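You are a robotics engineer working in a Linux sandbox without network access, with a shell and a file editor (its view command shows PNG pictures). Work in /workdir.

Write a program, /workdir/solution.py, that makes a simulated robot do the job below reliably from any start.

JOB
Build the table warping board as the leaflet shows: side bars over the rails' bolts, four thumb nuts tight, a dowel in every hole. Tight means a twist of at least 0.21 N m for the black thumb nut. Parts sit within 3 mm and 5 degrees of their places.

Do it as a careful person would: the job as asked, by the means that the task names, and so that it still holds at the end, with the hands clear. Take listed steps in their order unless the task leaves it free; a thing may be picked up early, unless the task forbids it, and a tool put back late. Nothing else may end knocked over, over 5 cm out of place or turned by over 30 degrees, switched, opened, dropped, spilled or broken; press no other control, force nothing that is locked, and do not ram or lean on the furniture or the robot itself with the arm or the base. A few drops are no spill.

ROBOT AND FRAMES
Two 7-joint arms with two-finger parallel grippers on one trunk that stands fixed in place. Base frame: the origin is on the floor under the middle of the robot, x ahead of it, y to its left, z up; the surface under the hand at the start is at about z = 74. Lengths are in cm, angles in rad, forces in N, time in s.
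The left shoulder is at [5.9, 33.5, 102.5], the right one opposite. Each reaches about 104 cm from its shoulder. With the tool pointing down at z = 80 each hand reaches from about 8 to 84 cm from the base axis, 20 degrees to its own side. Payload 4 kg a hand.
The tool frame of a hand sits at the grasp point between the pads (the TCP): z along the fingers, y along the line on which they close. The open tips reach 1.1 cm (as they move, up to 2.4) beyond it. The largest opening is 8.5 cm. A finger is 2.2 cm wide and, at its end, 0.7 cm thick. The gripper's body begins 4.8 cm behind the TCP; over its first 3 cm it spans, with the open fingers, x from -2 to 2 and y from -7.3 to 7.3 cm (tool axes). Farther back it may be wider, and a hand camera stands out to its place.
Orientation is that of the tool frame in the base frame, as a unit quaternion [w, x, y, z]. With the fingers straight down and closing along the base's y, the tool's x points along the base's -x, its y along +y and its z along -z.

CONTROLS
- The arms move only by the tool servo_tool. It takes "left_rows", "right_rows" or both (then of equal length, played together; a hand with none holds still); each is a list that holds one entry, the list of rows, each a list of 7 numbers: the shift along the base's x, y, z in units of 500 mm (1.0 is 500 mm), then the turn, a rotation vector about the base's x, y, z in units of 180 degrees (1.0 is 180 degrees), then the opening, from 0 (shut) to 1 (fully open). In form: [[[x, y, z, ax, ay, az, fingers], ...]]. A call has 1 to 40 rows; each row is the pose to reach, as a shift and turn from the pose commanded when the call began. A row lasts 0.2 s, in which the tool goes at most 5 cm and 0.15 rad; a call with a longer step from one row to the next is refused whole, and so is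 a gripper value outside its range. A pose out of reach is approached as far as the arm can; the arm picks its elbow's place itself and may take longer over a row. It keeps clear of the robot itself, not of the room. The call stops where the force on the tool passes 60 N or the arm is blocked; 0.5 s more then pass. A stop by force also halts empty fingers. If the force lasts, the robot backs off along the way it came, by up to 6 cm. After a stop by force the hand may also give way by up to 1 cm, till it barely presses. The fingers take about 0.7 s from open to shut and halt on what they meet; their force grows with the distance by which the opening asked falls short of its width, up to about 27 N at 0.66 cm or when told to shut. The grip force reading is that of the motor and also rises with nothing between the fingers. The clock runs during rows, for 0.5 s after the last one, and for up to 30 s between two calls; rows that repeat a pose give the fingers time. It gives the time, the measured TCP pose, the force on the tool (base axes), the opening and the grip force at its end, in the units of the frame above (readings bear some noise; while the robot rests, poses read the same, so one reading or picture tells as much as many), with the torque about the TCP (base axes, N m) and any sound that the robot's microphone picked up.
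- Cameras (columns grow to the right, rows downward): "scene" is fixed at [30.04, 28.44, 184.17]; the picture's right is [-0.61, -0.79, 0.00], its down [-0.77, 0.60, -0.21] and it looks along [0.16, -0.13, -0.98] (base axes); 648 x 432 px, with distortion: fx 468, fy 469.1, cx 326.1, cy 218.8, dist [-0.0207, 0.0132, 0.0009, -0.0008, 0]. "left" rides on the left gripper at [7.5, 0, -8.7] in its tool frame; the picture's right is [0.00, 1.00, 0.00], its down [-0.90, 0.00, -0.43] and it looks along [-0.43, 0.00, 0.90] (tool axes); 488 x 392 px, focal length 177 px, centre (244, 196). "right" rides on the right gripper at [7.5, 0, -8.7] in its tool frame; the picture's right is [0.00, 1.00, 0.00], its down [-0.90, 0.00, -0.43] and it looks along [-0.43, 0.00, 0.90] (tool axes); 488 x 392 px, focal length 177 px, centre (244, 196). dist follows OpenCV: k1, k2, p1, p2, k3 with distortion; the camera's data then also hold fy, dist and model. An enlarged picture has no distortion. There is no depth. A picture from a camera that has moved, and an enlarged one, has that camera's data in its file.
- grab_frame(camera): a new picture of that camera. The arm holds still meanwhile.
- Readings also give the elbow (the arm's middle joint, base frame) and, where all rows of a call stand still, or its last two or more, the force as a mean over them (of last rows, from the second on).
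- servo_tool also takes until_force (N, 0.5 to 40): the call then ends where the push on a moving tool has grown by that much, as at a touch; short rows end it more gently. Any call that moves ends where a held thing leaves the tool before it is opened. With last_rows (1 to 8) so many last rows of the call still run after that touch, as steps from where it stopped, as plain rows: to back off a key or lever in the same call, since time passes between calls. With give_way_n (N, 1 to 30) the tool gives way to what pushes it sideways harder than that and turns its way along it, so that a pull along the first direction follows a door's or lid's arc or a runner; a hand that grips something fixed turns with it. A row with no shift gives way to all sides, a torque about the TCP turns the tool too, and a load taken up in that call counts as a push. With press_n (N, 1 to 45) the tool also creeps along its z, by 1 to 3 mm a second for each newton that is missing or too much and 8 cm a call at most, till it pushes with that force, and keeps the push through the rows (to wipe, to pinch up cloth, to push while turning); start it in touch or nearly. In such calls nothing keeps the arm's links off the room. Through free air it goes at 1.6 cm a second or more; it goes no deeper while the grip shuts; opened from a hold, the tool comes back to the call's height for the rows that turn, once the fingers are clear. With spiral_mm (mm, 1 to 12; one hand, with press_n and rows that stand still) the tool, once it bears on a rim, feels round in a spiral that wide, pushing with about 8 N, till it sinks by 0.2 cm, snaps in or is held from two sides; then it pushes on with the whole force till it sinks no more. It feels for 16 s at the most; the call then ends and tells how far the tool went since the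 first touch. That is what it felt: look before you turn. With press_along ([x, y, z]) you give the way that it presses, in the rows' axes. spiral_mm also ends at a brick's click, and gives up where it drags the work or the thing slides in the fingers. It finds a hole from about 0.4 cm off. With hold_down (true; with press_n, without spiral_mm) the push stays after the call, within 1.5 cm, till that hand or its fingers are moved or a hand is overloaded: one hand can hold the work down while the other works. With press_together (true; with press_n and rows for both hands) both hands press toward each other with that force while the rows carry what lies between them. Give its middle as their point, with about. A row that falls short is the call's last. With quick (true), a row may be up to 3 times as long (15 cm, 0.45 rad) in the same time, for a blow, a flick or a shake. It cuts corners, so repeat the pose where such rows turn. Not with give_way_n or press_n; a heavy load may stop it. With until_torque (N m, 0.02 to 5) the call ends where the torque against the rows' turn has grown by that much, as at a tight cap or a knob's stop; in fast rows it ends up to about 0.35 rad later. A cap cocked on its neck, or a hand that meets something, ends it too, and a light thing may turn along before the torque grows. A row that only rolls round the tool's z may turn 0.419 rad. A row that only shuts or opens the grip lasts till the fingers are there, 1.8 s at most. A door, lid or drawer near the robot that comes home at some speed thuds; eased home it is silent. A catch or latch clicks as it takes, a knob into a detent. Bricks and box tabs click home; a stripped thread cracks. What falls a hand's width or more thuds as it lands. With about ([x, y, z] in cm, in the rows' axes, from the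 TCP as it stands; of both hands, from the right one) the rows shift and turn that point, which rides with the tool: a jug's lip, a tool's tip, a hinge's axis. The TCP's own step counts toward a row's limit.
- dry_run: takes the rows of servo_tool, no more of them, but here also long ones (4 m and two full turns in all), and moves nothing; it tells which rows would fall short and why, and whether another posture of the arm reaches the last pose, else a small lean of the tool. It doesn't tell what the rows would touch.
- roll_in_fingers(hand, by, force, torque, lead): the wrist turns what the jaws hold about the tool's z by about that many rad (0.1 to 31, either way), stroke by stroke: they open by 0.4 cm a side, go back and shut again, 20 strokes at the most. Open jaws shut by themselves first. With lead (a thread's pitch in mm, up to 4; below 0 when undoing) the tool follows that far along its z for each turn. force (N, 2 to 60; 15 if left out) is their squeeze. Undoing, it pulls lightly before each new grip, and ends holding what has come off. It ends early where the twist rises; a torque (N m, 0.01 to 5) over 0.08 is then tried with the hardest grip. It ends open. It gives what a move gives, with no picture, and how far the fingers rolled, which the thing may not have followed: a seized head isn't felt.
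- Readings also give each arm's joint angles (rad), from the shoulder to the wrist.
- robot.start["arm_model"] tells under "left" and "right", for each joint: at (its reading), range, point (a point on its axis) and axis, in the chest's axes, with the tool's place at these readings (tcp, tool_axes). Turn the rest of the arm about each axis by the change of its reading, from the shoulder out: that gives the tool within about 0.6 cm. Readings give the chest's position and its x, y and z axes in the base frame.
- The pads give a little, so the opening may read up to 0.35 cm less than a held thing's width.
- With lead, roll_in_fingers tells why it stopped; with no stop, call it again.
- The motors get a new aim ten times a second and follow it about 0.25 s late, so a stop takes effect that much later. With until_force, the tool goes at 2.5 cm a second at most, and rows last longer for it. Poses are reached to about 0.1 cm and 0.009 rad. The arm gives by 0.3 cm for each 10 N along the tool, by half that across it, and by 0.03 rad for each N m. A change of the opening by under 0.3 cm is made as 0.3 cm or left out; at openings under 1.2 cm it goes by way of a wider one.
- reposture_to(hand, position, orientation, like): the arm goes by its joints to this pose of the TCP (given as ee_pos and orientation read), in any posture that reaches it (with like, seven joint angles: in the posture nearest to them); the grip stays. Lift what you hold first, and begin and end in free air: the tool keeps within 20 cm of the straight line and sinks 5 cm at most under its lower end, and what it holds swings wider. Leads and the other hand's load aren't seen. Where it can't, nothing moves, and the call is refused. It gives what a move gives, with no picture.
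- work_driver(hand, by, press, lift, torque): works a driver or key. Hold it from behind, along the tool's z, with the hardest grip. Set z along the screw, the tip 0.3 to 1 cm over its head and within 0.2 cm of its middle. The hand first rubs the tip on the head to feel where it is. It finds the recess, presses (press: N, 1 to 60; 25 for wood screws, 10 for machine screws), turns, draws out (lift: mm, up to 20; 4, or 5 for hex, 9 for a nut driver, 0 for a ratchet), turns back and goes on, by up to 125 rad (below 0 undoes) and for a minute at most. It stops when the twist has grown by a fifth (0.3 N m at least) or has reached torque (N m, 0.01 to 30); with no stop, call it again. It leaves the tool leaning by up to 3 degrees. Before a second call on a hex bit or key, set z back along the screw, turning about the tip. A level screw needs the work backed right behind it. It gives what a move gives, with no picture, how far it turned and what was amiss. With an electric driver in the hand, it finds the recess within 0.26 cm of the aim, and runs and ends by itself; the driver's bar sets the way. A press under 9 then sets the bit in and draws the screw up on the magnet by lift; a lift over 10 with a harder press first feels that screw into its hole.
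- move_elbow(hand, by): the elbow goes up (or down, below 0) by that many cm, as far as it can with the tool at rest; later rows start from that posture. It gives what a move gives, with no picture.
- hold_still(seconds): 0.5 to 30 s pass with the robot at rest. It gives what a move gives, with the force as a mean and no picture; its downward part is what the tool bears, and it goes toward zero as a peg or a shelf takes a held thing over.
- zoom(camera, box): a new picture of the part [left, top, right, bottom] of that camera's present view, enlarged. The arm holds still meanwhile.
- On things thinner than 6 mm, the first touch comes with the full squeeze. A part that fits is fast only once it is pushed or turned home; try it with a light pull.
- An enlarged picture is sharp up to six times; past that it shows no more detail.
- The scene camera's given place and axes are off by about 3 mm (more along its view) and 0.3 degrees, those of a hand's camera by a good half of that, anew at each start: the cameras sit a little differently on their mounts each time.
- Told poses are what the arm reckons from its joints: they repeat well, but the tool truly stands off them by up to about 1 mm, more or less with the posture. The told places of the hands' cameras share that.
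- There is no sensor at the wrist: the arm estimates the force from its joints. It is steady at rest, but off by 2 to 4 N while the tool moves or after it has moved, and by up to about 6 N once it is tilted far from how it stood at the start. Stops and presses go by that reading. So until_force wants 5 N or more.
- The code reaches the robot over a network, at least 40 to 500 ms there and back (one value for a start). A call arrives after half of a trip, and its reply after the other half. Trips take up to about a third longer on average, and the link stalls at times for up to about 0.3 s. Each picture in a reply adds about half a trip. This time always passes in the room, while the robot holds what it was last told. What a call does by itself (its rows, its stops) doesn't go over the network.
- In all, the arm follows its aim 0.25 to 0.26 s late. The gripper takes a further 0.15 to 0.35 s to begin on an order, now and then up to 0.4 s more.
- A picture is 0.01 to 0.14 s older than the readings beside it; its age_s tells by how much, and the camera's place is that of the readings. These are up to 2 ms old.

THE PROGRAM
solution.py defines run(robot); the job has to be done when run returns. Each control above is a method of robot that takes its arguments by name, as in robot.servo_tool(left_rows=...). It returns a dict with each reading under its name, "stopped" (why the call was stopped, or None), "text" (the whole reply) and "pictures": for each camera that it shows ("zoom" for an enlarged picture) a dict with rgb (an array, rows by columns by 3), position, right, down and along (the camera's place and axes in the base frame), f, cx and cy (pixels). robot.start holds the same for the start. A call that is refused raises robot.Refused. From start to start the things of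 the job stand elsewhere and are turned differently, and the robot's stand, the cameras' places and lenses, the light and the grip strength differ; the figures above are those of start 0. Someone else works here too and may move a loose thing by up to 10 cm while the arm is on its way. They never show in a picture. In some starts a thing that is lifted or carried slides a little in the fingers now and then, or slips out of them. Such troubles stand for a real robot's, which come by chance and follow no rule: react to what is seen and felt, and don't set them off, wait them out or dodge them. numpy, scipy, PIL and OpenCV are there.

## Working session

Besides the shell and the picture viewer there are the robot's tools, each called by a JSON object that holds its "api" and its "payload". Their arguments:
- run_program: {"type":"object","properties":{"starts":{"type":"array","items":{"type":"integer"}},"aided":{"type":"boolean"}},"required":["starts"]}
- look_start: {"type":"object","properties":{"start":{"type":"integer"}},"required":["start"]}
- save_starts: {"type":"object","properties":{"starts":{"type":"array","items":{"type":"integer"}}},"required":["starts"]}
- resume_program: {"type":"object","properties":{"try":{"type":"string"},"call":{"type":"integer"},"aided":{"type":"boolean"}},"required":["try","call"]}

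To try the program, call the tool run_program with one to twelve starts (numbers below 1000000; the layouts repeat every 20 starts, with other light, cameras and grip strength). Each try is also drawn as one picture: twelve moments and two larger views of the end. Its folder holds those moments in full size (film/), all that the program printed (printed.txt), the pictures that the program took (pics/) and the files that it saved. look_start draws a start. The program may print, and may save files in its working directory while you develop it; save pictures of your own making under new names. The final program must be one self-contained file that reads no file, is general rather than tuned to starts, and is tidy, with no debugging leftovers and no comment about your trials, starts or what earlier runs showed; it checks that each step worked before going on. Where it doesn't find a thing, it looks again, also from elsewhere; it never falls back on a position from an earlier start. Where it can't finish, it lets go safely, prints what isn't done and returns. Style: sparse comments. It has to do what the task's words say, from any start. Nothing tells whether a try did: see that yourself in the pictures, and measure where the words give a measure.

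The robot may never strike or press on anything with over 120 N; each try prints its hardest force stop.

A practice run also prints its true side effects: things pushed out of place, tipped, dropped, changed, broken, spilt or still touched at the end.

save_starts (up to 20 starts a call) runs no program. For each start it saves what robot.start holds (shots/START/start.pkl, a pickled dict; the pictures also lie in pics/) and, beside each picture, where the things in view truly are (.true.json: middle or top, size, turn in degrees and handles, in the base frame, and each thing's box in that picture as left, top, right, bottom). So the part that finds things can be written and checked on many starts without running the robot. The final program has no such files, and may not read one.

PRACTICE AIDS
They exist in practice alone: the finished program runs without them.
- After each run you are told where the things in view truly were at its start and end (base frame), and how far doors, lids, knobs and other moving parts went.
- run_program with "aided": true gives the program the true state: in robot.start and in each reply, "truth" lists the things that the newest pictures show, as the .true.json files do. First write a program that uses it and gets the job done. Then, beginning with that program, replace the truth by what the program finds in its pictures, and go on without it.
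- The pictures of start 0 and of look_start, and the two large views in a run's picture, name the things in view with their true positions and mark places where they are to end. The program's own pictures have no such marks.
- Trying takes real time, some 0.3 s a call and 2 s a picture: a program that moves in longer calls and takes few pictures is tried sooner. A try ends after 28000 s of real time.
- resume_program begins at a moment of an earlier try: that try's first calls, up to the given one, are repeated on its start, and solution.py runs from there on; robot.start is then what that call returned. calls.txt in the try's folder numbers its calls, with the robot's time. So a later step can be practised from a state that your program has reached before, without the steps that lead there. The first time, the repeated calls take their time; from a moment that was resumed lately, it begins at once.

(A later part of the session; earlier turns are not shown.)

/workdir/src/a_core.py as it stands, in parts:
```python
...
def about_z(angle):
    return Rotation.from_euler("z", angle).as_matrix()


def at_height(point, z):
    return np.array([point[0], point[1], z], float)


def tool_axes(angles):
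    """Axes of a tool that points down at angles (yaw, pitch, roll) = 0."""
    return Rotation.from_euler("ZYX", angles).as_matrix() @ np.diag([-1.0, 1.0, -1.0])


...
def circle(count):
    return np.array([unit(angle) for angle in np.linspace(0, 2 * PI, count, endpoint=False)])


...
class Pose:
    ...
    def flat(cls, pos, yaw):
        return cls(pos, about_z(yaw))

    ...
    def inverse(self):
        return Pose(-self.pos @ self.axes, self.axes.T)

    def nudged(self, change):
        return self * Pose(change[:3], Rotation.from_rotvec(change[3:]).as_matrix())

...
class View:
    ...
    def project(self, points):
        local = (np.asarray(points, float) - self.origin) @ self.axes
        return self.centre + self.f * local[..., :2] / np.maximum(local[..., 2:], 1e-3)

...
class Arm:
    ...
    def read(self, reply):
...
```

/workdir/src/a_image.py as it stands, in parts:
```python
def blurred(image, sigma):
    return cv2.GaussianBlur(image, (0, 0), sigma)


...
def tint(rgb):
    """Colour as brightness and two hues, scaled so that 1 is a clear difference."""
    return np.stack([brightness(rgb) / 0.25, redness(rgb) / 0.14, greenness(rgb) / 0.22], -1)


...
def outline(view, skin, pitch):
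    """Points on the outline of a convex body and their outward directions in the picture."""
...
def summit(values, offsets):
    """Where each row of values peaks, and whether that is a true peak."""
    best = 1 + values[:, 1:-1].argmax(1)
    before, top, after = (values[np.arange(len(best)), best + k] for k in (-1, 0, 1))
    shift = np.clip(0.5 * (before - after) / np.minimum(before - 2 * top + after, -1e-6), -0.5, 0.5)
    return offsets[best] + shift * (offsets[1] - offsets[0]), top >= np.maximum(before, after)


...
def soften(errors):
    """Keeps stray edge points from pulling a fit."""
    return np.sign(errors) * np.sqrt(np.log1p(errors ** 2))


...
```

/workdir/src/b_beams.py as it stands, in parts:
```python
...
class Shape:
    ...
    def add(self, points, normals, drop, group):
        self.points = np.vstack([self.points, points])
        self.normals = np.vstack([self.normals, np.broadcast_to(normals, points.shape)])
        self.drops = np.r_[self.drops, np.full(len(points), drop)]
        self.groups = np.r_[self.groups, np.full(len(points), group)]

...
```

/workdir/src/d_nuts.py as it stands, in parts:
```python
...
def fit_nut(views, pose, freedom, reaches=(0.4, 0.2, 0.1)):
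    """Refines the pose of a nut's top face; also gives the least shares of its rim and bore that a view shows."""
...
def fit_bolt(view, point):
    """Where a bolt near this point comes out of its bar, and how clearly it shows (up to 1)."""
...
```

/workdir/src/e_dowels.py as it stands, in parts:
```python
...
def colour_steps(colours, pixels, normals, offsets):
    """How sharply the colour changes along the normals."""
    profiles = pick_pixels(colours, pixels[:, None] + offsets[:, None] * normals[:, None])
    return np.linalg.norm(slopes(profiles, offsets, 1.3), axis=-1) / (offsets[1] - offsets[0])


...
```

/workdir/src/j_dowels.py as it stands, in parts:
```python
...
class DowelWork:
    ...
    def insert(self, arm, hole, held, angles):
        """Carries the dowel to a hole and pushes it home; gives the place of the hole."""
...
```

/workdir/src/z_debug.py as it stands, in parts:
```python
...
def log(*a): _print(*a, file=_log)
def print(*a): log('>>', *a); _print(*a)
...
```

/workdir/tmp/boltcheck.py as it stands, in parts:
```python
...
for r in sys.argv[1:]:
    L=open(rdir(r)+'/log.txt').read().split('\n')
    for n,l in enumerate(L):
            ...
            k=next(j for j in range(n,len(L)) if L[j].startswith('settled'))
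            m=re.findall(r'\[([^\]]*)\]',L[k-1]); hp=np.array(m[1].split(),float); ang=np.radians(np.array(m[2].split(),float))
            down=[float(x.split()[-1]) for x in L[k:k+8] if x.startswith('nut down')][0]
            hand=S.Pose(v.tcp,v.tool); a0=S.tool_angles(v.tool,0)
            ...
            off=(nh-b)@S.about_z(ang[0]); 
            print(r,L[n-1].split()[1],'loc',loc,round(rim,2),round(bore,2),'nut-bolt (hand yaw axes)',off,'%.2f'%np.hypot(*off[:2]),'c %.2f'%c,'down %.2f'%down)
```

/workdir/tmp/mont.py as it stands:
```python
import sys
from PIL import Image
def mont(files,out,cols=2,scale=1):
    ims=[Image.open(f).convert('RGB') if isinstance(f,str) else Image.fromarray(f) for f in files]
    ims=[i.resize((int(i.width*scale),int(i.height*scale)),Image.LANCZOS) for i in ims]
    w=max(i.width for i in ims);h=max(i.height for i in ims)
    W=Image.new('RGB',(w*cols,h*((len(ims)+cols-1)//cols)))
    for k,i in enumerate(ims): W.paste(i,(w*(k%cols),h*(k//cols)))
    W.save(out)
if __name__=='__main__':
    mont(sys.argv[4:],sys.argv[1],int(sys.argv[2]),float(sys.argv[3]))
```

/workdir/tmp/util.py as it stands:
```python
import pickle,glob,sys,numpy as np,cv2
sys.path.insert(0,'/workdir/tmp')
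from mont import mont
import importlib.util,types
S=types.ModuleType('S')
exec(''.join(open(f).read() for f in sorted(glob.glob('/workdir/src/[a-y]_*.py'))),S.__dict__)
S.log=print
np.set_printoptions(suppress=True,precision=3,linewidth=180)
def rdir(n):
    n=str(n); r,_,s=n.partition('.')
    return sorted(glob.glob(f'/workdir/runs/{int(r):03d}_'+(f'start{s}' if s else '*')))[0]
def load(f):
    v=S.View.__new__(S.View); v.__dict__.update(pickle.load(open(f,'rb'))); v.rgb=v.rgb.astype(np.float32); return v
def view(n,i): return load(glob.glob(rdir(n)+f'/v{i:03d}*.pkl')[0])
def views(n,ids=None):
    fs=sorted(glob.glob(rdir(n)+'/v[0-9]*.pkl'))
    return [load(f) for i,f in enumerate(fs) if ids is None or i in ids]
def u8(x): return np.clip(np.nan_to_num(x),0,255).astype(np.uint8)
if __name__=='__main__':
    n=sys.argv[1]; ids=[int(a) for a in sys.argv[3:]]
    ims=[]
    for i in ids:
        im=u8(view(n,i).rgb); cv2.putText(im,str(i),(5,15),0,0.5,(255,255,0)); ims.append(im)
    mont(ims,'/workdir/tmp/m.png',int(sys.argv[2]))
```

```bash
cd /workdir && cat > tmp/nutfit2.py <<'EOF'
import sys,re; sys.path.insert(0,'tmp')
from util import *
from scipy.optimize import least_squares
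S.log=lambda *a:None
SK=np.vstack([S.NUT_RADIUS*S.circle(48)-h*S.UP for h in (0,1.5)])
def model(view,pose):
    p,n=S.outline(view,pose(SK),0.2)
    free=np.abs(((p-pose.pos)@view.tool)[:,1])<1.05
    p2,n2=S.outline(view,pose(S.NUT_BORE*S.circle(24)),0.2)
    return pose.inverse()(np.vstack([p[free],p2])),np.vstack([n[free],n2])
def fit(view,pose,freedom,reaches=(0.3,0.15,0.08)):
    start,change=pose,np.zeros(6)
    col=S.tint(S.blurred(view.rgb,1.0))
    for reach in reaches:
        pts,nr=model(view,pose); px=view.project(pose(pts))
        scale=view.f/np.linalg.norm(view.origin-pose.pos)
        off=np.linspace(-1,1,41)*(reach*scale+1.5)
        st=S.colour_steps(col,px,nr,off); fo,good=S.summit(st,off); good&=st.max(1)>0.08
        P,N,X=pts[good],nr[good],(px+fo[:,None]*nr)[good]
        def err(v): return np.sum((view.project(start.nudged(v)(P))-X)*N,1)/scale
        change=least_squares(lambda v:np.r_[S.soften(err(v)/(0.3*reach)),v/freedom],change,x_scale=[1,1,1,.1,.1,.1],max_nfev=25).x
        pose=start.nudged(change)
    return pose,np.sum(np.abs(err(change))<0.05)/len(pts),X,view.project(pose(pts))
ims=[]
for r in sys.argv[1:]:
    L=open(rdir(r)+'/log.txt').read().split('\n')
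    for n,l in enumerate(L):
        if l.startswith('in hand') and l.count('[')==1:
            v=view(r,int(L[n-1].split()[1]))
            k=next(j for j in range(n,len(L)) if L[j].startswith('settled'))
            m=re.findall(r'\[([^\]]*)\]',L[k-1]); hp=np.array(m[1].split(),float); ang=np.radians(np.array(m[2].split(),float))
            down=[float(x.split()[-1]) for x in L[k:k+8] if x.startswith('nut down')][0]
            hand=S.Pose(v.tcp,v.tool)
            guess=S.Pose.flat(hand([0,0,1.3]),ang[0])
            nut,sh,X,M=fit(v,guess,np.array([0.3,0.1,0.2,0.01,0.2,0.001]))
            loc=hand.inverse()*nut
            nh=(S.Pose(hp,S.tool_axes(ang))*loc)
            bot=nh(-1.5*S.UP)
            b,c=S.fit_bolt(v,S.at_height(bot,76.4))
            off=(bot-b)@S.about_z(ang[0]); 
            print(r,L[n-1].split()[1],'loc',loc.pos,'tilt',nh.axes[:,2]@S.about_z(ang[0]),round(sh,2),'bottom-bolt',off,'%.2f'%np.hypot(*off[:2]),'c %.2f'%c,'down %.2f'%down,'true down %.2f'%(off[2]-1+(down-0.3)))
            im=u8(255*(v.rgb/255)**0.6); im=cv2.resize(im,None,fx=2,fy=2)
            for p in M: cv2.circle(im,tuple((2*p).astype(int)),1,(0,255,0),-1)
            c=(2*v.project(nut(-0.5*S.UP))).astype(int); im=im[c[1]-170:c[1]+170,c[0]-170:c[0]+170].copy(); cv2.putText(im,f'{r} {L[n-1].split()[1]} {down:.2f}',(5,15),0,0.5,(255,255,0)); ims.append(im)
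mont(ims,'tmp/m.png',4)
EOF
python3 tmp/nutfit2.py 24.0 24.5 24.19
```

```text
24.0 53 loc [0.238 0.028 1.5  ] tilt [0.036 0.007 0.999] 0.87 bottom-bolt [0.169 0.959 1.456] 0.97 c 0.35 down -0.39 true down -0.24
24.0 60 loc [-0.437  0.007  1.794] tilt [-0.081 -0.002  0.997] 1.0 bottom-bolt [0.559 0.006 0.912] 0.56 c 0.88 down -0.65 true down -1.04
24.0 71 loc [-0.107 -0.041  1.634] tilt [-0.056  0.003  0.998] 1.0 bottom-bolt [ 0.384 -0.033  1.031] 0.39 c 0.66 down -0.56 true down -0.83
24.5 58 loc [-0.467 -0.054  1.961] tilt [-0.108 -0.003  0.994] 0.98 bottom-bolt [0.544 0.02  0.776] 0.54 c 0.86 down -0.57 true down -1.09
24.5 72 loc [-0.578 -0.052  1.896] tilt [-0.079  0.     0.997] 1.0 bottom-bolt [ 0.647 -0.021  0.71 ] 0.65 c 0.88 down -0.56 true down -1.15
24.5 82 loc [-0.456 -0.046  2.044] tilt [-0.067  0.002  0.998] 0.94 bottom-bolt [ 0.506 -0.005  0.89 ] 0.51 c 0.86 down -0.31 true down -0.72
24.5 89 loc [-0.56  -0.046  1.776] tilt [-0.066 -0.     0.998] 1.0 bottom-bolt [0.533 0.035 0.834] 0.53 c 0.88 down -0.26 true down -0.73
24.5 134 loc [-0.523 -0.054  1.869] tilt [-0.074  0.002  0.997] 1.0 bottom-bolt [ 0.556 -0.004  0.826] 0.56 c 0.83 down -0.58 true down -1.05
24.19 68 loc [-0.579  0.016  1.957] tilt [-0.085 -0.002  0.996] 0.96 bottom-bolt [0.531 0.032 0.778] 0.53 c 0.87 down -0.19 true down -0.71
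24.19 69 loc [-0.503  0.025  1.875] tilt [-0.117  0.001  0.993] 0.96 bottom-bolt [ 0.579 -0.02   0.865] 0.58 c 0.88 down -0.54 true down -0.98
24.19 80 loc [-0.096 -0.004  1.716] tilt [-0.059 -0.003  0.998] 1.0 bottom-bolt [0.295 0.057 1.182] 0.30 c 0.57 down -0.43 true down -0.54
24.19 90 loc [-0.636  0.031  1.675] tilt [-0.078 -0.001  0.997] 1.0 bottom-bolt [0.462 0.006 1.041] 0.46 c 0.88 down -0.42 true down -0.68
24.19 97 loc [-0.465  0.023  1.935] tilt [-0.075 -0.002  0.997] 1.0 bottom-bolt [ 0.519 -0.037  0.888] 0.52 c 0.86 down -0.25 true down -0.67
24.19 141 loc [-0.055  0.016  1.424] tilt [0.026 0.    1.   ] 0.81 bottom-bolt [ 0.039 -0.018  1.256] 0.04 c 0.66 down -0.08 true down -0.12
24.19 142 loc [-0.401  0.014  1.911] tilt [-0.052  0.006  0.999] 0.92 bottom-bolt [ 0.451 -0.001  0.842] 0.45 c 0.87 down -0.22 true down -0.68
24.19 174 loc [-0.328  0.026  2.152] tilt [-0.071 -0.002  0.997] 0.98 bottom-bolt [0.432 0.053 0.951] 0.44 c 0.88 down -0.28 true down -0.63
```

View /workdir/tmp/m.png

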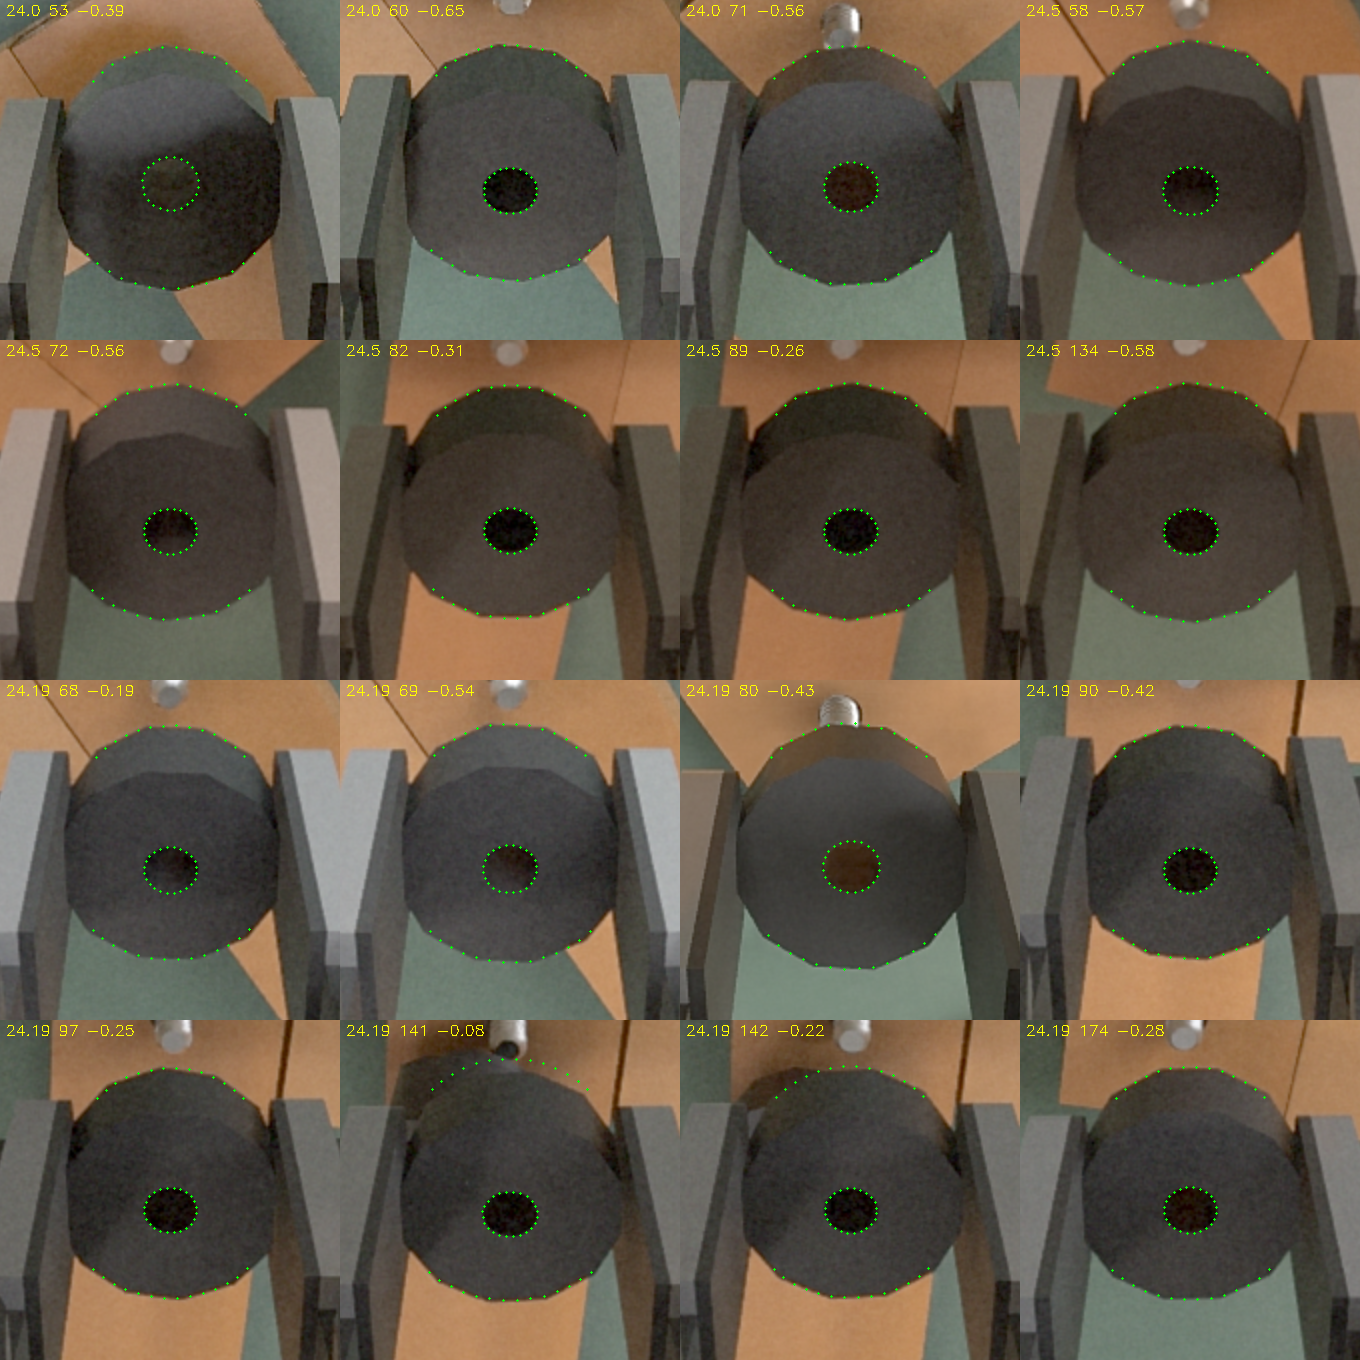

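```bash
cd /workdir && python3 - <<'EOF'
import json,glob
for s in (0,5,19):
  for f in sorted(glob.glob(f'shots/{s}/pics/*scene.true.json')):
    d=json.load(open(f))
    for t in d['things']:
        if 'nut' in t['name']: print(t)
EOF
for h in 1.1 1.2 1.3; do echo h $h; sed -e "s/for h in (0,1.5)/for h in (0,$h)/; s/-1.5\*S.UP/-1.5*S.UP/" tmp/nutfit2.py > tmp/nf.py; python3 tmp/nf.py 24.0 24.5 24.19 | cut -c1-150 | awk 'NR%2==0'; done
```

```text
h 1.1
24.0 60 loc [-0.021  0.01   1.238] tilt [ 0.005 -0.002  1.   ] 1.0 bottom-bolt [0.013 0.008 1.462] 0.02 c 0.89 down -0.65 true down -0.49
24.5 58 loc [-0.086 -0.052  1.463] tilt [-0.022 -0.002  1.   ] 0.98 bottom-bolt [0.034 0.021 1.267] 0.04 c 0.86 down -0.57 true down -0.60
24.5 82 loc [ 0.036 -0.048  1.391] tilt [0.029 0.002 1.   ] 1.0 bottom-bolt [-0.126 -0.006  1.539] 0.13 c 0.87 down -0.31 true down -0.07
24.5 134 loc [-0.078 -0.053  1.303] tilt [0.012 0.001 1.   ] 1.0 bottom-bolt [-0.015  0.003  1.388] 0.02 c 0.83 down -0.58 true down -0.49
24.19 69 loc [-0.147  0.024  1.383] tilt [-0.027  0.     1.   ] 0.96 bottom-bolt [ 0.088 -0.012  1.347] 0.09 c 0.88 down -0.54 true down -0.49
24.19 90 loc [-0.192  0.031  1.09 ] tilt [ 0.009 -0.001  1.   ] 1.0 bottom-bolt [-0.125  0.009  1.62 ] 0.12 c 0.88 down -0.42 true down -0.10
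24.19 141 loc [-0.021  0.02   1.377] tilt [ 0.032 -0.002  0.999] 0.98 bottom-bolt [-0.001 -0.015  1.304] 0.02 c 0.66 down -0.08 true down -0.08
24.19 174 loc [0.076 0.024 1.566] tilt [ 0.026 -0.002  1.   ] 1.0 bottom-bolt [-0.119  0.048  1.535] 0.13 c 0.88 down -0.28 true down -0.04
h 1.2
24.0 60 loc [-0.146  0.008  1.403] tilt [-0.017 -0.002  1.   ] 1.0 bottom-bolt [0.164 0.004 1.298] 0.16 c 0.88 down -0.65 true down -0.65
24.5 58 loc [-0.205 -0.053  1.617] tilt [-0.045 -0.002  0.999] 0.98 bottom-bolt [0.189 0.016 1.114] 0.19 c 0.86 down -0.57 true down -0.76
24.5 82 loc [-0.11  -0.046  1.581] tilt [0.005 0.002 1.   ] 1.0 bottom-bolt [ 0.055 -0.004  1.349] 0.05 c 0.86 down -0.31 true down -0.26
24.5 134 loc [-0.215 -0.052  1.473] tilt [-0.009  0.001  1.   ] 1.0 bottom-bolt [0.143 0.001 1.217] 0.14 c 0.83 down -0.58 true down -0.66
24.19 69 loc [-0.255  0.024  1.531] tilt [-0.05   0.001  0.999] 0.96 bottom-bolt [ 0.239 -0.022  1.201] 0.24 c 0.88 down -0.54 true down -0.64
24.19 90 loc [-0.325  0.03   1.262] tilt [-0.013 -0.001  1.   ] 1.0 bottom-bolt [0.056 0.011 1.448] 0.06 c 0.88 down -0.42 true down -0.27
24.19 141 loc [-0.144  0.018  1.544] tilt [ 0.011 -0.001  1.   ] 0.98 bottom-bolt [ 0.155 -0.011  1.137] 0.16 c 0.66 down -0.08 true down -0.24
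24.19 174 loc [-0.041  0.024  1.732] tilt [ 0.002 -0.002  1.   ] 1.0 bottom-bolt [0.033 0.051 1.368] 0.06 c 0.88 down -0.28 true down -0.21
h 1.3
24.0 60 loc [-0.257  0.008  1.551] tilt [-0.039 -0.002  0.999] 1.0 bottom-bolt [0.307 0.012 1.151] 0.31 c 0.89 down -0.65 true down -0.80
24.5 58 loc [-0.308 -0.053  1.752] tilt [-0.068 -0.003  0.998] 0.98 bottom-bolt [0.333 0.021 0.981] 0.33 c 0.86 down -0.57 true down -0.89
24.5 82 loc [-0.244 -0.046  1.759] tilt [-0.021  0.002  1.   ] 1.0 bottom-bolt [ 0.225 -0.001  1.171] 0.23 c 0.86 down -0.31 true down -0.44
24.5 134 loc [-0.334 -0.053  1.624] tilt [-0.031  0.001  1.   ] 1.0 bottom-bolt [ 0.285 -0.003  1.067] 0.29 c 0.83 down -0.58 true down -0.81
24.19 69 loc [-0.349  0.025  1.66 ] tilt [-0.073  0.001  0.997] 0.96 bottom-bolt [ 0.353 -0.02   1.074] 0.35 c 0.88 down -0.54 true down -0.77
24.19 90 loc [-0.443  0.031  1.418] tilt [-0.036 -0.001  0.999] 1.0 bottom-bolt [0.196 0.001 1.294] 0.20 c 0.88 down -0.42 true down -0.42
24.19 141 loc [-0.268  0.019  1.716] tilt [-0.014 -0.001  1.   ] 0.94 bottom-bolt [ 0.31  -0.008  0.964] 0.31 c 0.66 down -0.08 true down -0.41
24.19 174 loc [-0.151  0.025  1.893] tilt [-0.024 -0.002  1.   ] 1.0 bottom-bolt [0.188 0.043 1.208] 0.19 c 0.88 down -0.28 true down -0.37
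```

```bash
cd /workdir && python3 - <<'EOF'
import json,glob
seen=set()
for s in range(20):
  for f in sorted(glob.glob(f'shots/{s}/pics/*.true.json')):
    d=json.load(open(f))
    L=[v for v in d.values() if isinstance(v,list) and v and isinstance(v[0],dict)][0]
    for t in L:
        if ('nut' in t['name']) and s in (0,5) and (s,tuple(t['centre'])) not in seen: seen.add((s,tuple(t['centre']))); print(s,t)
EOF
sed -e "s/for h in (0,1.5)/for h in (0,1.1)/" tmp/nutfit2.py > tmp/nf.py; python3 tmp/nf.py 24.0 24.5 24.19 | cut -c1-150
grep -n -E "nut [12]|view" runs/024_start19/log.txt | grep -B1 -E "nut [12]" | sed -n 50,200p | grep -v '^--' | paste - - | cut -c1-120 | tail -32
```

```text
24.0 53 loc [0.384 0.021 1.296] tilt [0.087 0.005 0.996] 0.83 bottom-bolt [ 0.083 -0.758  1.699] 0.76 c 0.40 down -0.39 true down 0.01
24.0 60 loc [-0.021  0.01   1.238] tilt [ 0.005 -0.002  1.   ] 1.0 bottom-bolt [0.013 0.008 1.462] 0.02 c 0.89 down -0.65 true down -0.49
24.0 71 loc [ 0.164 -0.046  1.28 ] tilt [0.017 0.003 1.   ] 1.0 bottom-bolt [ 0.058 -0.042  1.418] 0.07 c 0.66 down -0.56 true down -0.44
24.5 58 loc [-0.086 -0.052  1.463] tilt [-0.022 -0.002  1.   ] 0.98 bottom-bolt [0.034 0.021 1.267] 0.04 c 0.86 down -0.57 true down -0.60
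24.5 72 loc [-0.123 -0.05   1.317] tilt [0.01 0.   1.  ] 1.0 bottom-bolt [ 0.073 -0.023  1.283] 0.08 c 0.88 down -0.56 true down -0.58
24.5 82 loc [ 0.036 -0.048  1.391] tilt [0.029 0.002 1.   ] 1.0 bottom-bolt [-0.126 -0.006  1.539] 0.13 c 0.87 down -0.31 true down -0.07
24.5 89 loc [-0.104 -0.046  1.203] tilt [0.018 0.    1.   ] 1.0 bottom-bolt [-0.038  0.033  1.406] 0.05 c 0.88 down -0.26 true down -0.15
24.5 134 loc [-0.078 -0.053  1.303] tilt [0.012 0.001 1.   ] 1.0 bottom-bolt [-0.015  0.003  1.388] 0.02 c 0.83 down -0.58 true down -0.49
24.19 68 loc [-0.166  0.016  1.392] tilt [ 0.007 -0.002  1.   ] 0.96 bottom-bolt [-0.02   0.035  1.338] 0.04 c 0.87 down -0.19 true down -0.15
24.19 69 loc [-0.147  0.024  1.383] tilt [-0.027  0.     1.   ] 0.96 bottom-bolt [ 0.088 -0.012  1.347] 0.09 c 0.88 down -0.54 true down -0.49
24.19 80 loc [ 0.122 -0.009  1.415] tilt [ 0.011 -0.002  1.   ] 1.0 bottom-bolt [0.018 0.047 1.509] 0.05 c 0.57 down -0.43 true down -0.22
24.19 90 loc [-0.192  0.031  1.09 ] tilt [ 0.009 -0.001  1.   ] 1.0 bottom-bolt [-0.125  0.009  1.62 ] 0.12 c 0.88 down -0.42 true down -0.10
24.19 97 loc [-0.078  0.024  1.399] tilt [ 0.012 -0.002  1.   ] 1.0 bottom-bolt [ 0.013 -0.031  1.421] 0.03 c 0.86 down -0.25 true down -0.13
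24.19 141 loc [-0.021  0.02   1.377] tilt [ 0.032 -0.002  0.999] 0.98 bottom-bolt [-0.001 -0.015  1.304] 0.02 c 0.66 down -0.08 true down -0.08
24.19 142 loc [-0.022  0.016  1.382] tilt [0.03  0.004 1.   ] 1.0 bottom-bolt [-0.055  0.004  1.369] 0.05 c 0.87 down -0.22 true down -0.15
24.19 174 loc [0.076 0.024 1.566] tilt [ 0.026 -0.002  1.   ] 1.0 bottom-bolt [-0.119  0.048  1.535] 0.13 c 0.88 down -0.28 true down -0.04
656:nut 1 [54.7  36.85 77.37] 1.0 1.0	658:  view 146
659:nut 2 [54.72 36.83 77.74] 0.072 1.0 1.0	691:  view 164
692:nut 1 [32.51  7.53 75.68] 0.02 0.25	694:  view 165
695:nut 1 [33.31 34.77 75.82] 0.02 0.21	706:  view 170
707:nut 1 [49.96 38.06 77.43] 1.0 1.0	709:  view 171
710:nut 2 [49.99 38.1  77.74] 0.019 1.0 1.0	732:  view 175
733:nut 1 [31.94 37.63 77.79] 0.56 0.0	735:  view 176
736:nut 2 [31.95 37.65 77.65] 0.248 0.52 0.0	768:  view 194
769:nut 1 [51.1   7.29 75.78] 0.08 0.25	771:  view 195
772:nut 1 [33.82 33.67 75.57] 0.23 0.0	827:  view 224
828:nut 1 [52.8  74.12 75.91] 0.02 0.12	830:  view 225
831:nut 1 [51.29 76.92 75.27] 0.08 0.29	833:  view 226
834:nut 1 [59.86 78.87 75.46] 0.35 0.0	836:  view 227
837:nut 1 [55.15 81.22 75.87] 0.02 0.08	869:  view 245
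870:nut 1 [32.93 33.81 75.83] 0.12 0.0	922:  view 274
923:nut 1 [53.   75.15 75.81] 0.02 0.21	925:  view 275
926:nut 1 [51.49 77.02 76.86] 0.21 0.38	928:  view 276
929:nut 1 [59.76 78.96 75.28] 0.35 0.0	931:  view 277
932:nut 1 [54.07 81.82 76.01] 0.06 0.42	965:  view 295
966:nut 1 [33.25  7.58 75.81] 0.1 0.21	968:  view 296
969:nut 1 [33.23 33.83 75.7 ] 0.08 0.0	1022:  view 325
1023:nut 1 [53.42 74.64 75.68] 0.06 0.21	1025:  view 326
1026:nut 1 [50.97 76.82 75.53] 0.12 0.21	1028:  view 327
1029:nut 1 [59.92 78.97 75.46] 0.38 0.0	1031:  view 328
1032:nut 1 [55.27 81.21 75.67] 0.17 0.17	1066:  view 346
1067:nut 1 [33.11  7.6  75.76] 0.15 0.21	1069:  view 347
1070:nut 1 [50.71  7.98 75.82] 0.17 0.0	1072:  view 348
1073:nut 1 [32.85 33.98 75.81] 0.02 0.0	1147:  view 390
1148:nut 1 [32.97 34.67 75.73] 0.06 0.21	1222:  view 432
1223:nut 1 [33.26  7.61 75.77] 0.02 0.0	1225:  view 433
1226:nut 1 [33.22 33.79 75.74] 0.08 0.0	1294:  view 471
1295:nut 1 [33.47 33.66 76.04] 0.15 0.0	
```

```bash
cd /workdir && python3 tmp/util.py 24.19 3 145 146 170 175 176 83; grep -n -A3 "TROUBLE the thumb nut is not" runs/024_start19/log.txt | head -0; grep -n -B4 "TROUBLE the thumb nut is not" runs/024_start*/log.txt | grep -E "view|nut" | cut -c1-120
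```

```text
runs/024_start0/log.txt-222-  view 54
runs/024_start0/log.txt-223-nut 1 [59.34 -0.57 78.94] 0.08 1.0
runs/024_start0/log.txt:224:TROUBLE the thumb nut is not on its bolt
runs/024_start19/log.txt-466-  view 91
runs/024_start19/log.txt-467-nut 1 [54.98 37.05 79.11] 0.0 1.0
runs/024_start19/log.txt:468:TROUBLE the thumb nut is not on its bolt
runs/024_start19/log.txt-504-nut 1 [53.57 37.54 77.43] 0.42 0.04
runs/024_start19/log.txt-506-  view 99
runs/024_start19/log.txt-507-nut 2 [53.54 37.57 77.65] 0.221 0.44 0.0
runs/024_start19/log.txt:508:TROUBLE the thumb nut is not on its bolt
runs/024_start19/log.txt-733-nut 1 [31.94 37.63 77.79] 0.56 0.0
runs/024_start19/log.txt-735-  view 176
runs/024_start19/log.txt-736-nut 2 [31.95 37.65 77.65] 0.248 0.52 0.0
runs/024_start19/log.txt:737:TROUBLE the thumb nut is not on its bolt
runs/024_start5/log.txt-433-  view 83
runs/024_start5/log.txt-434-nut 1 [55.24 37.04 79.02] 0.0 0.92
runs/024_start5/log.txt:435:TROUBLE the thumb nut is not on its bolt
```

View /workdir/tmp/m.png

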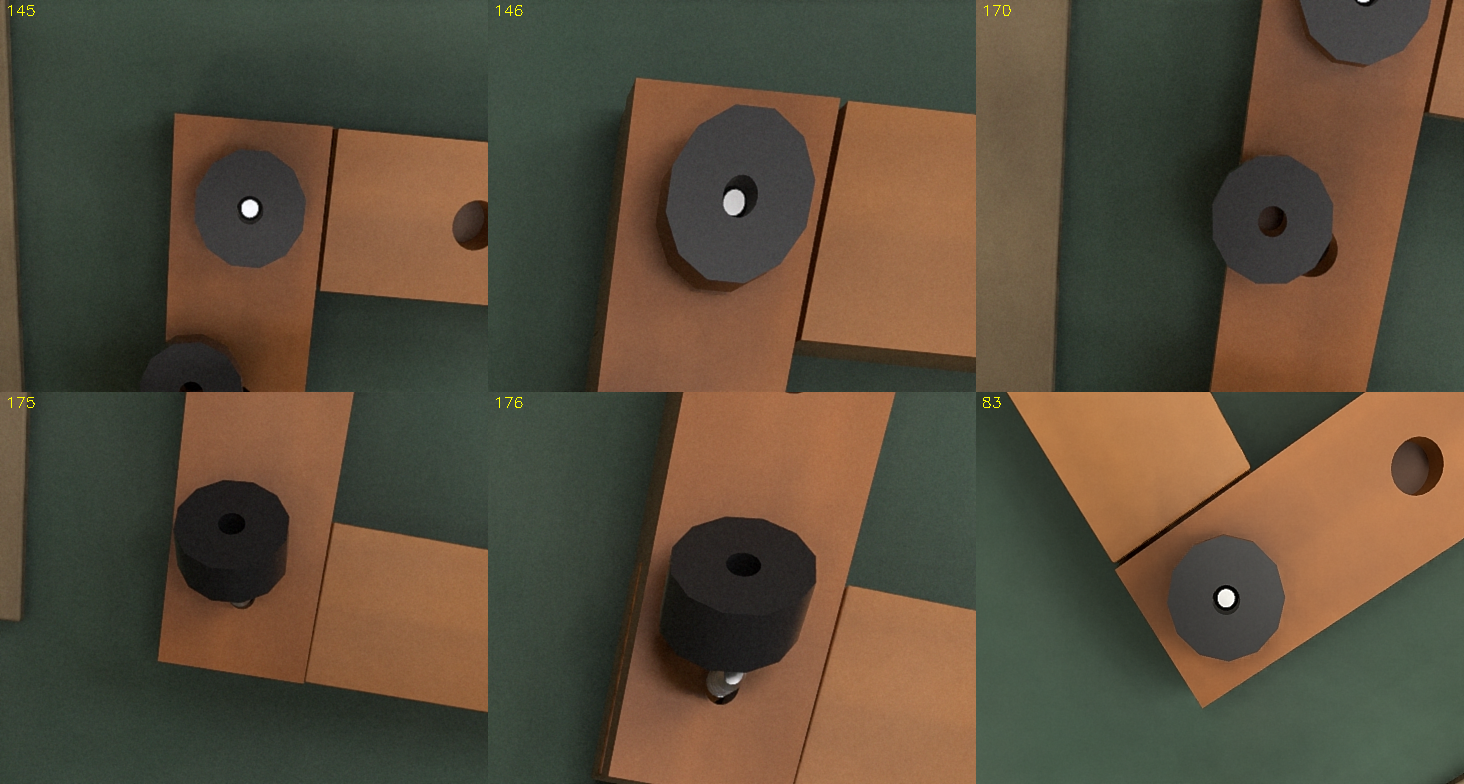

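```bash
cd /workdir && python3 - <<'EOF'
import json,glob
seen={}
for s in range(20):
  for f in sorted(glob.glob(f'shots/{s}/pics/*.true.json')):
    d=json.load(open(f))
    for k,v in d.items():
      if isinstance(v,list) and v and isinstance(v[0],dict):
        for t in v: seen.setdefault(t['name'],(s,t))
for k,v in seen.items(): print(v)
EOF
grep -il "nut" runs/024_start5/* 2>/dev/null | head; grep -i "nut" runs/024_start5/printed.txt | head -5 | cut -c1-300; grep -h "^nut 2" runs/024_start*/log.txt | cut -c1-50 | tr '\n' ';' | cut -c1-2500
```

```text
(0, {'name': 'head rail', 'centre': [59.4, 15.5, 75.7], 'size': [36.0, 4.0, 3.4], 'yaw': -90.0, 'tilt': 0, 'foot_top_z': [74.0, 77.4], 'box': [124, 190, 284, 211]})
(0, {'name': 'foot rail', 'centre': [48.0, 40.4, 76.3], 'size': [36.0, 4.0, 3.4], 'yaw': -3.0, 'tilt': 0, 'foot_top_z': [74.6, 78.0], 'box': [297, 33, 364, 226]})
(0, {'name': 'side bar', 'centre': [48.4, 47.4, 75.8], 'size': [4.0, 28.0, 2.4], 'yaw': -93.0, 'tilt': 0, 'foot_top_z': [74.6, 77.0], 'box': [331, 65, 404, 216]})
(0, {'name': 'birch dowel', 'centre': [49.5, -10.8, 80.3], 'size': [1.2, 1.2, 11.0], 'yaw': -90.0, 'tilt': 0, 'foot_top_z': [74.8, 85.8], 'box': [8, 156, 71, 177]})
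runs/024_start5/log.txt
runs/024_start5/solution.py
runs/024_start5/state0151.pkl
runs/024_start5/state0174.pkl
runs/024_start5/state0246.pkl
runs/024_start5/state0294.pkl
runs/024_start5/state0316.pkl
runs/024_start5/state0369.pkl
runs/024_start5/state0476.pkl
runs/024_start5/state0493.pkl
nut 2 [37.85 -6.86 75.28] 0.09 1.0 1.0;nut 2 [ 40.69 -15.14  76.05] 0.019 1.0 1.0;nut 2 [59.21 -0.49 78.48] 0.171 0.85 1.0;nut 2 [59.23 -0.35 77.82] 0.099 0.83 1.0;nut 2 [ 45.51 -22.44  75.97] 0.044 1.0 1.0;nut 2 [35.22 -0.34 78.19] 0.045 1.0 1.0;nut 2 [35.22 -0.42 77.77] 0.078 1.0 1.0;nut 2 [ 61.78 -28.97  75.39] 0.017 1.0 1.0;nut 2 [ 61.77 -28.99  75.42] 0.023 1.0 1.0;nut 2 [ 61.79 -29.02  75.36] 0.01 1.0 1.0;nut 2 [ 61.77 -29.02  75.43] 0.021 1.0 1.0;nut 2 [ 61.79 -28.98  75.41] 0.021 1.0 1.0;nut 2 [ 61.78 -28.98  75.31] 0.012 1.0 1.0;nut 2 [ 61.77 -28.98  75.44] 0.025 1.0 1.0;nut 2 [ 61.75 -28.98  75.34] 0.017 1.0 1.0;nut 2 [29.06 -3.85 76.13] 0.014 1.0 1.0;nut 2 [54.52  5.04 78.46] 0.163 1.0 1.0;nut 2 [54.48  5.06 77.74] 0.044 0.9 1.0;nut 2 [ 34.27 -14.04  76.22] 0.025 0.98 1.0;nut 2 [30.54  5.15 78.59] 0.073 1.0 1.0;nut 2 [30.55  5.15 77.84] 0.049 1.0 1.0;nut 2 [ 28.07 -21.37  76.14] 0.011 1.0 1.0;nut 2 [ 36.05 -24.93  75.49] 0.01 1.0 1.0;nut 2 [53.54 37.57 77.65] 0.221 0.44 0.0;nut 2 [53.47 37.4  77.12] 0.273 0.48 0.0;nut 2 [57.02 40.35 75.56] 0.036 0.94 1.0;nut 2 [54.75 36.85 78.43] 0.069 1.0 1.0;nut 2 [54.72 36.83 77.74] 0.072 1.0 1.0;nut 2 [49.99 38.1  77.74] 0.019 1.0 1.0;nut 2 [31.95 37.65 77.65] 0.248 0.52 0.0;nut 2 [32.42 -1.82 75.6 ] 0.44 0.98 1.0;nut 2 [52.66  4.92 78.5 ] 0.237 0.75 1.0;nut 2 [52.61  4.96 77.71] 0.037 0.75 1.0;nut 2 [52.58  4.95 77.7 ] 0.06 0.77 1.0;nut 2 [31.94 -9.99 76.12] 0.029 1.0 1.0;nut 2 [28.61  7.03 78.37] 0.166 0.96 1.0;nut 2 [28.48  7.13 77.72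] 0.117 0.9 1.0;nut 2 [ 25.57 -23.06  75.57] 0.138 0.98 1.0;nut 2 [ 41.7  -23.33  75.34] 0.012 1.0 1.0;nut 2 [55.02 37.07 78.35] 0.074 1.0 1.0;nut 2 [54.98 37.09 77.62] 0.035 1.0 1.0;nut 2 [59.7  42.56 75.47] 0.024 1.0 1.0;nut 2 [31.21 39.01 78.38] 0.059 1.0 0.96;nut 2 [31.25 39.18 77.74] 0.077 1.0 1.0;
```

```bash
cd /workdir && cat > tmp/nuth.py <<'EOF'
import sys,re; sys.path.insert(0,'tmp')
from util import *
S.log=lambda *a:None
ims=[]
for r in sys.argv[1:]:
    L=open(rdir(r)+'/log.txt').read().split('\n')
    for n,l in enumerate(L):
        if l.startswith('nut 3') and len(ims)<8:
            v=view(r,int(L[n-1].split()[1]))
            k=max(j for j in range(n) if L[j].startswith('nut 2'))
            p=np.array(re.findall(r'\[([^\]]*)\]',L[k])[0].split(),float)
            nut,rim,bore=S.fit_nut([v],S.Pose.flat(p,0),np.array([.4,.4,.01,.003,.003,.001]))
            im=u8(255*(v.rgb/255)**0.6); im=cv2.resize(im,None,fx=1.5,fy=1.5)
            for h,col in ((0,(0,255,0)),(1.1,(255,255,0)),(1.5,(255,0,0))):
                for q in v.project(nut(S.NUT_RADIUS*S.circle(36)-h*S.UP)): cv2.circle(im,tuple((1.5*q).astype(int)),1,col,-1)
            c=(1.5*v.project(nut(-0.5*S.UP))).astype(int); im=np.pad(im,((200,200),(200,200),(0,0)))[c[1]:c[1]+400,c[0]+20:c[0]+380].copy(); cv2.putText(im,f'{r} {L[n-1].split()[1]} {p[2]}',(5,15),0,0.5,(255,255,0)); ims.append(im)
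mont(ims,'tmp/m.png',4)
EOF
python3 tmp/nuth.py 24.19 24.5
```

```text
(no output)
```

View /workdir/tmp/m.png

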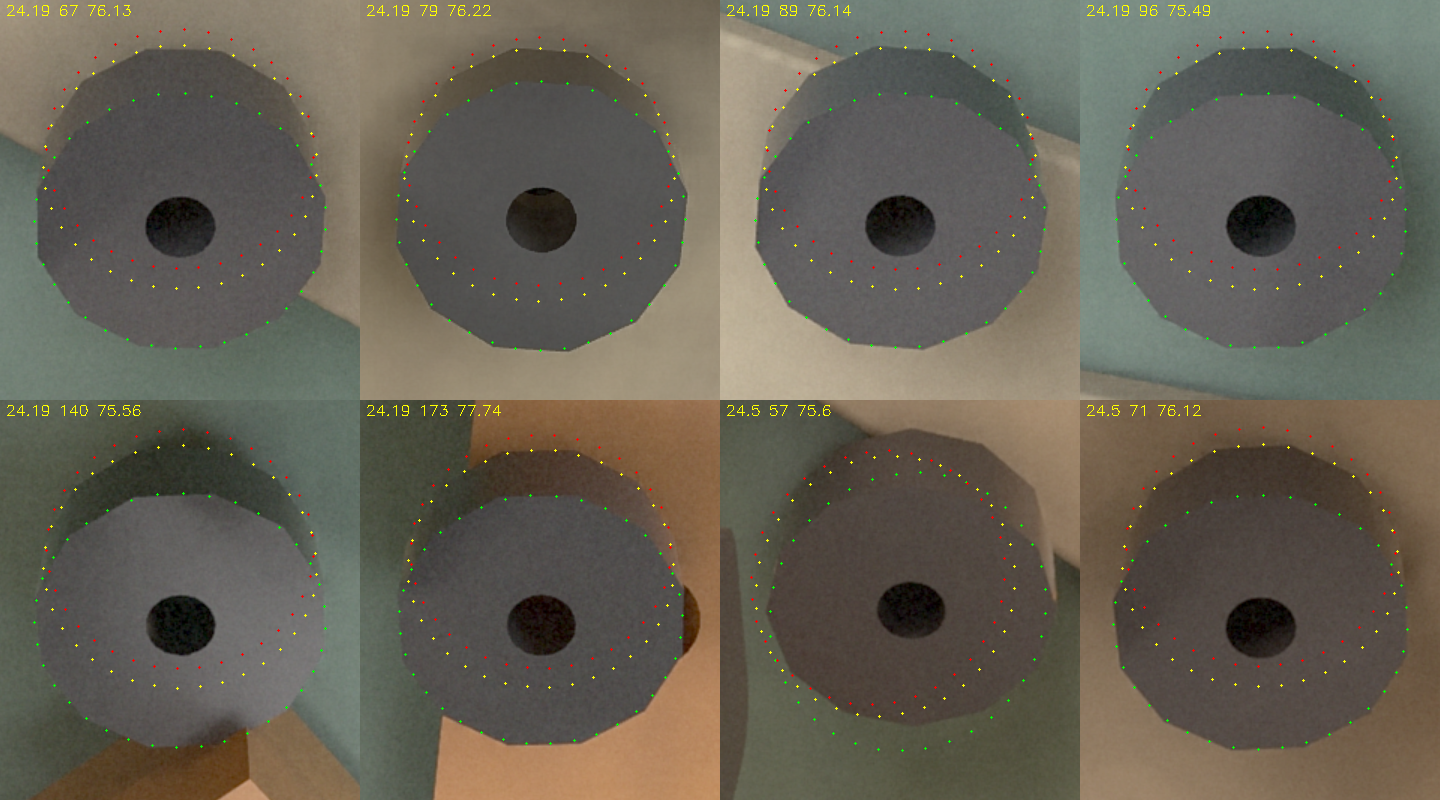

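```bash
cd /workdir && for s in 7 19; do echo == $s; grep -B14 -A7 -m1 "TROUBLE the side bar is not" runs/024_start$s/log.txt | cut -c1-230; done; cat runs/024_start7/printed.txt | cut -c1-400 | head -20
```

```text
== 7
  [179] l [27.51 11.15 82.1 ] [89.8  0.2 -0. ] F [ 0.5  1.  -1.8] M [-0.22, -0.06, 0.08] w 5.04 j7 0.208 
  [183] l [ 36.01  11.   103.44] [179.9  -0.3  -0.2] F [ 0.6  0.9 -0.4] M [-0.09, 0.08, 0.08] w 8.53 j7 -0.74 
  view 31
frame True [51.56, 10.99, 74.04] -90.11 ('foot', [-0.05, -24.05], 0.07)
  [188] l [45.27 51.14 93.35] [274.5  -0.1   0.1] F [ 0.   0.7 -0.7] M [-0.03, -0.1, 0.25] w 8.53 j7 -1.178 
  view 32
located right [45.172, 52.772, 74.629] 4.65 0.0
  [193] l [45.23 52.82 80.72] [184.7  -0.1  -0. ] F [ 0.2  0.6 -0.6] M [-0.16, 0.04, 0.29] w 5.65 j7 0.171 
  view 33
shows 1.0
  [195] l [45.21 52.81 77.68] [184.7  -0.1  -0. ] F [-0.8  1.1  0.8] M [-0.13, -0.18, 0.21] w 5.65 j7 0.155 
  [197] l [45.22 52.82 77.71] [184.7  -0.1  -0.1] F [ 0.   0.8 -0.3] M [-0.09, -0.11, 0.11] w 3.99 j7 0.154 
  [199] l [45.18 52.76 83.13] [184.7  -0.1  -0.1] F [ 0.6  0.5 -2.4] M [-0.04, 0.15, 0.01] w 3.99 j7 0.188 
  [201] l [35.39 49.31 83.08] [184.6   0.1  -0.1] F [ 0.4  0.2 -1.2] M [-0.03, -0.01, 0.06] w 2.39 j7 0.213 stopped in row 7 (left hand): the held thing left the tool; the commanded pose is now the measured one stopped in row 7 (l
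TROUBLE the side bar is not in the fingers
  [204] l [35.44 49.31 76.96] [184.6   0.1   0. ] F [0.5 0.1 1. ] M [-0.05, -0.14, 0.45] w 0.0 j7 0.155 stopped in row 13 (left hand): the force on the tool changed by as much as was asked; the commanded pose now lies on the row's
  [206] l [35.44 49.32 76.96] [184.6   0.1   0. ] F [0.6 0.1 0.9] M [-0.02, -0.12, 0.43] w 0.0 j7 0.155 stopped in row 1 (left hand): the force on the tool changed by as much as was asked; the commanded pose now lies on the row's 
  [207] l [35.43 49.32 77.  ] [184.6   0.1   0. ] F [0.3 0.9 1.1] M [-0.12, -0.16, 0.4] w 1.2 j7 0.155 
  [209] l [35.42 49.27 90.57] [184.6   0.2  -0.1] F [-1.1  0.5 -1.4] M [-0.04, -0.2, -0.01] w 1.2 j7 0.305 
  [213] l [ 35.96  10.95 103.39] [180.2   0.1  -0.3] F [ 0.5  1.3 -1.1] M [-0.19, 0.0, 0.17] w 8.53 j7 -0.817 
  view 34
frame False [51.56, 10.99, 74.04] -90.11 ('foot', [-0.05, -24.05], 0.07) ('right', [-41.77, -6.47], 4.75)
== 19
  [233] l [42.54  5.08 77.35] [179.9  -0.2  -0.2] F [-2.2  0.4  1.6] M [0.09, -0.26, -0.03] w 5.03 j7 -0.473 
  [234] l [42.54  5.14 82.36] [179.8  -0.2  -0.2] F [-2.2  2.1  1.9] M [-0.28, -0.19, -0.04] w 5.03 j7 -0.494 
  [236] l [ 39.07  21.16 103.41] [179.9  -0.1  -0.1] F [-0.7  2.6  2.5] M [-0.15, -0.11, -0.01] w 8.53 j7 -0.293 
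  view 38
frame True [54.52, 21.06, 74.02] -90.04 ('foot', [-0.04, -23.97], 0.05) ('right', [15.95, -11.92], -0.06)
  [240] l [39.9  61.93 92.91] [266.9  -0.2   0. ] F [-2.2  2.2  0.2] M [-0.16, -0.31, 0.05] w 8.53 j7 -0.417 
  view 39
located left [39.975, 63.537, 74.578] -3.06 0.002
  [245] l [40.01 63.55 80.65] [177.1  -0.2   0.1] F [-2.9  1.1  0.5] M [0.09, -0.43, 0.01] w 5.64 j7 1.033 
  view 40
shows 1.0
  [247] l [40.02 63.54 77.66] [177.1  -0.2   0.1] F [-1.3  2.4  0.3] M [-0.2, -0.19, 0.17] w 5.64 j7 1.051 
  [249] l [40.01 63.51 77.66] [177.1  -0.2   0.1] F [-1.3  2.5  0.1] M [-0.12, -0.19, 0.08] w 4.01 j7 1.051 
  [251] l [39.98 63.54 83.15] [177.1  -0.1   0. ] F [0.1 2.1 1. ] M [-0.18, 0.01, 0.08] w 0.0 j7 1.031 stopped in row 4 (left hand): the held thing left the tool; the commanded pose is now the measured one stopped in row 4 (left h
TROUBLE the side bar is not in the fingers
  [252] l [39.97 63.5  90.51] [177.1  -0.1   0. ] F [-1.2  1.5  2.2] M [-0.04, -0.07, -0.02] w 0.0 j7 0.977 
  [256] l [ 39.03  21.01 103.34] [180.    0.1   0.2] F [-1.8  1.2  0.3] M [0.08, -0.28, -0.07] w 8.47 j7 -0.333 
  view 41
frame False [54.52, 21.06, 74.02] -90.04 ('foot', [-0.04, -23.97], 0.05) ('right', [15.95, -11.92], -0.06) ('left', [-42.47, -14.58], -3.02)
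  [258] l [53.05 21.09 92.39] [180.   -0.1   0.1] F [0.3 1.8 1.2] M [-0.21, 0.14, 0.07] w 8.47 j7 -0.188 
  view 42
located head [54.585, 20.97, 74.168] -89.97 0.007
Not done: the frame, the thumb nuts, the dowels (the side bar is nowhere to be seen).
```

```bash
cd /workdir && ls runs/024_start7 | grep -v pkl; ls runs/024_start7/film | head -20; sed -n '/TROUBLE the side bar is not in/,$p' runs/024_start7/log.txt | grep -A1 -E "^  \[" | grep -B1 view | grep -v '^--' | paste - - | awk '{print $3,$4,$5,$6,$NF}' | head -8; python3 tmp/util.py 24.7 3 33 37 38 39 40 41; grep -l "left the tool" runs/*/log.txt
```

```text
calls.txt
film
film.png
log.txt
pics
printed.txt
solution.py
00_0s.png
01_19s.png
02_53s.png
03_75s.png
04_101s.png
05_120s.png
06_160s.png
07_193s.png
08_241s.png
09_285s.png
10_351s.png
11_413s.png
[ 35.96 10.95 103.39] 34
[50.09 10.98 92.38] [179.8 35
[25.94 11.14 92.4 ] 36
[45.32 51.09 93.04] [274.5 37
[ 44. 45.04 107.98] 38
[ 33.93 50.03 108.01] 39
[ 57.88 45.1 108.1 40
[ 44.04 67.84 108. 41
runs/024_start19/log.txt
runs/024_start7/log.txt
```

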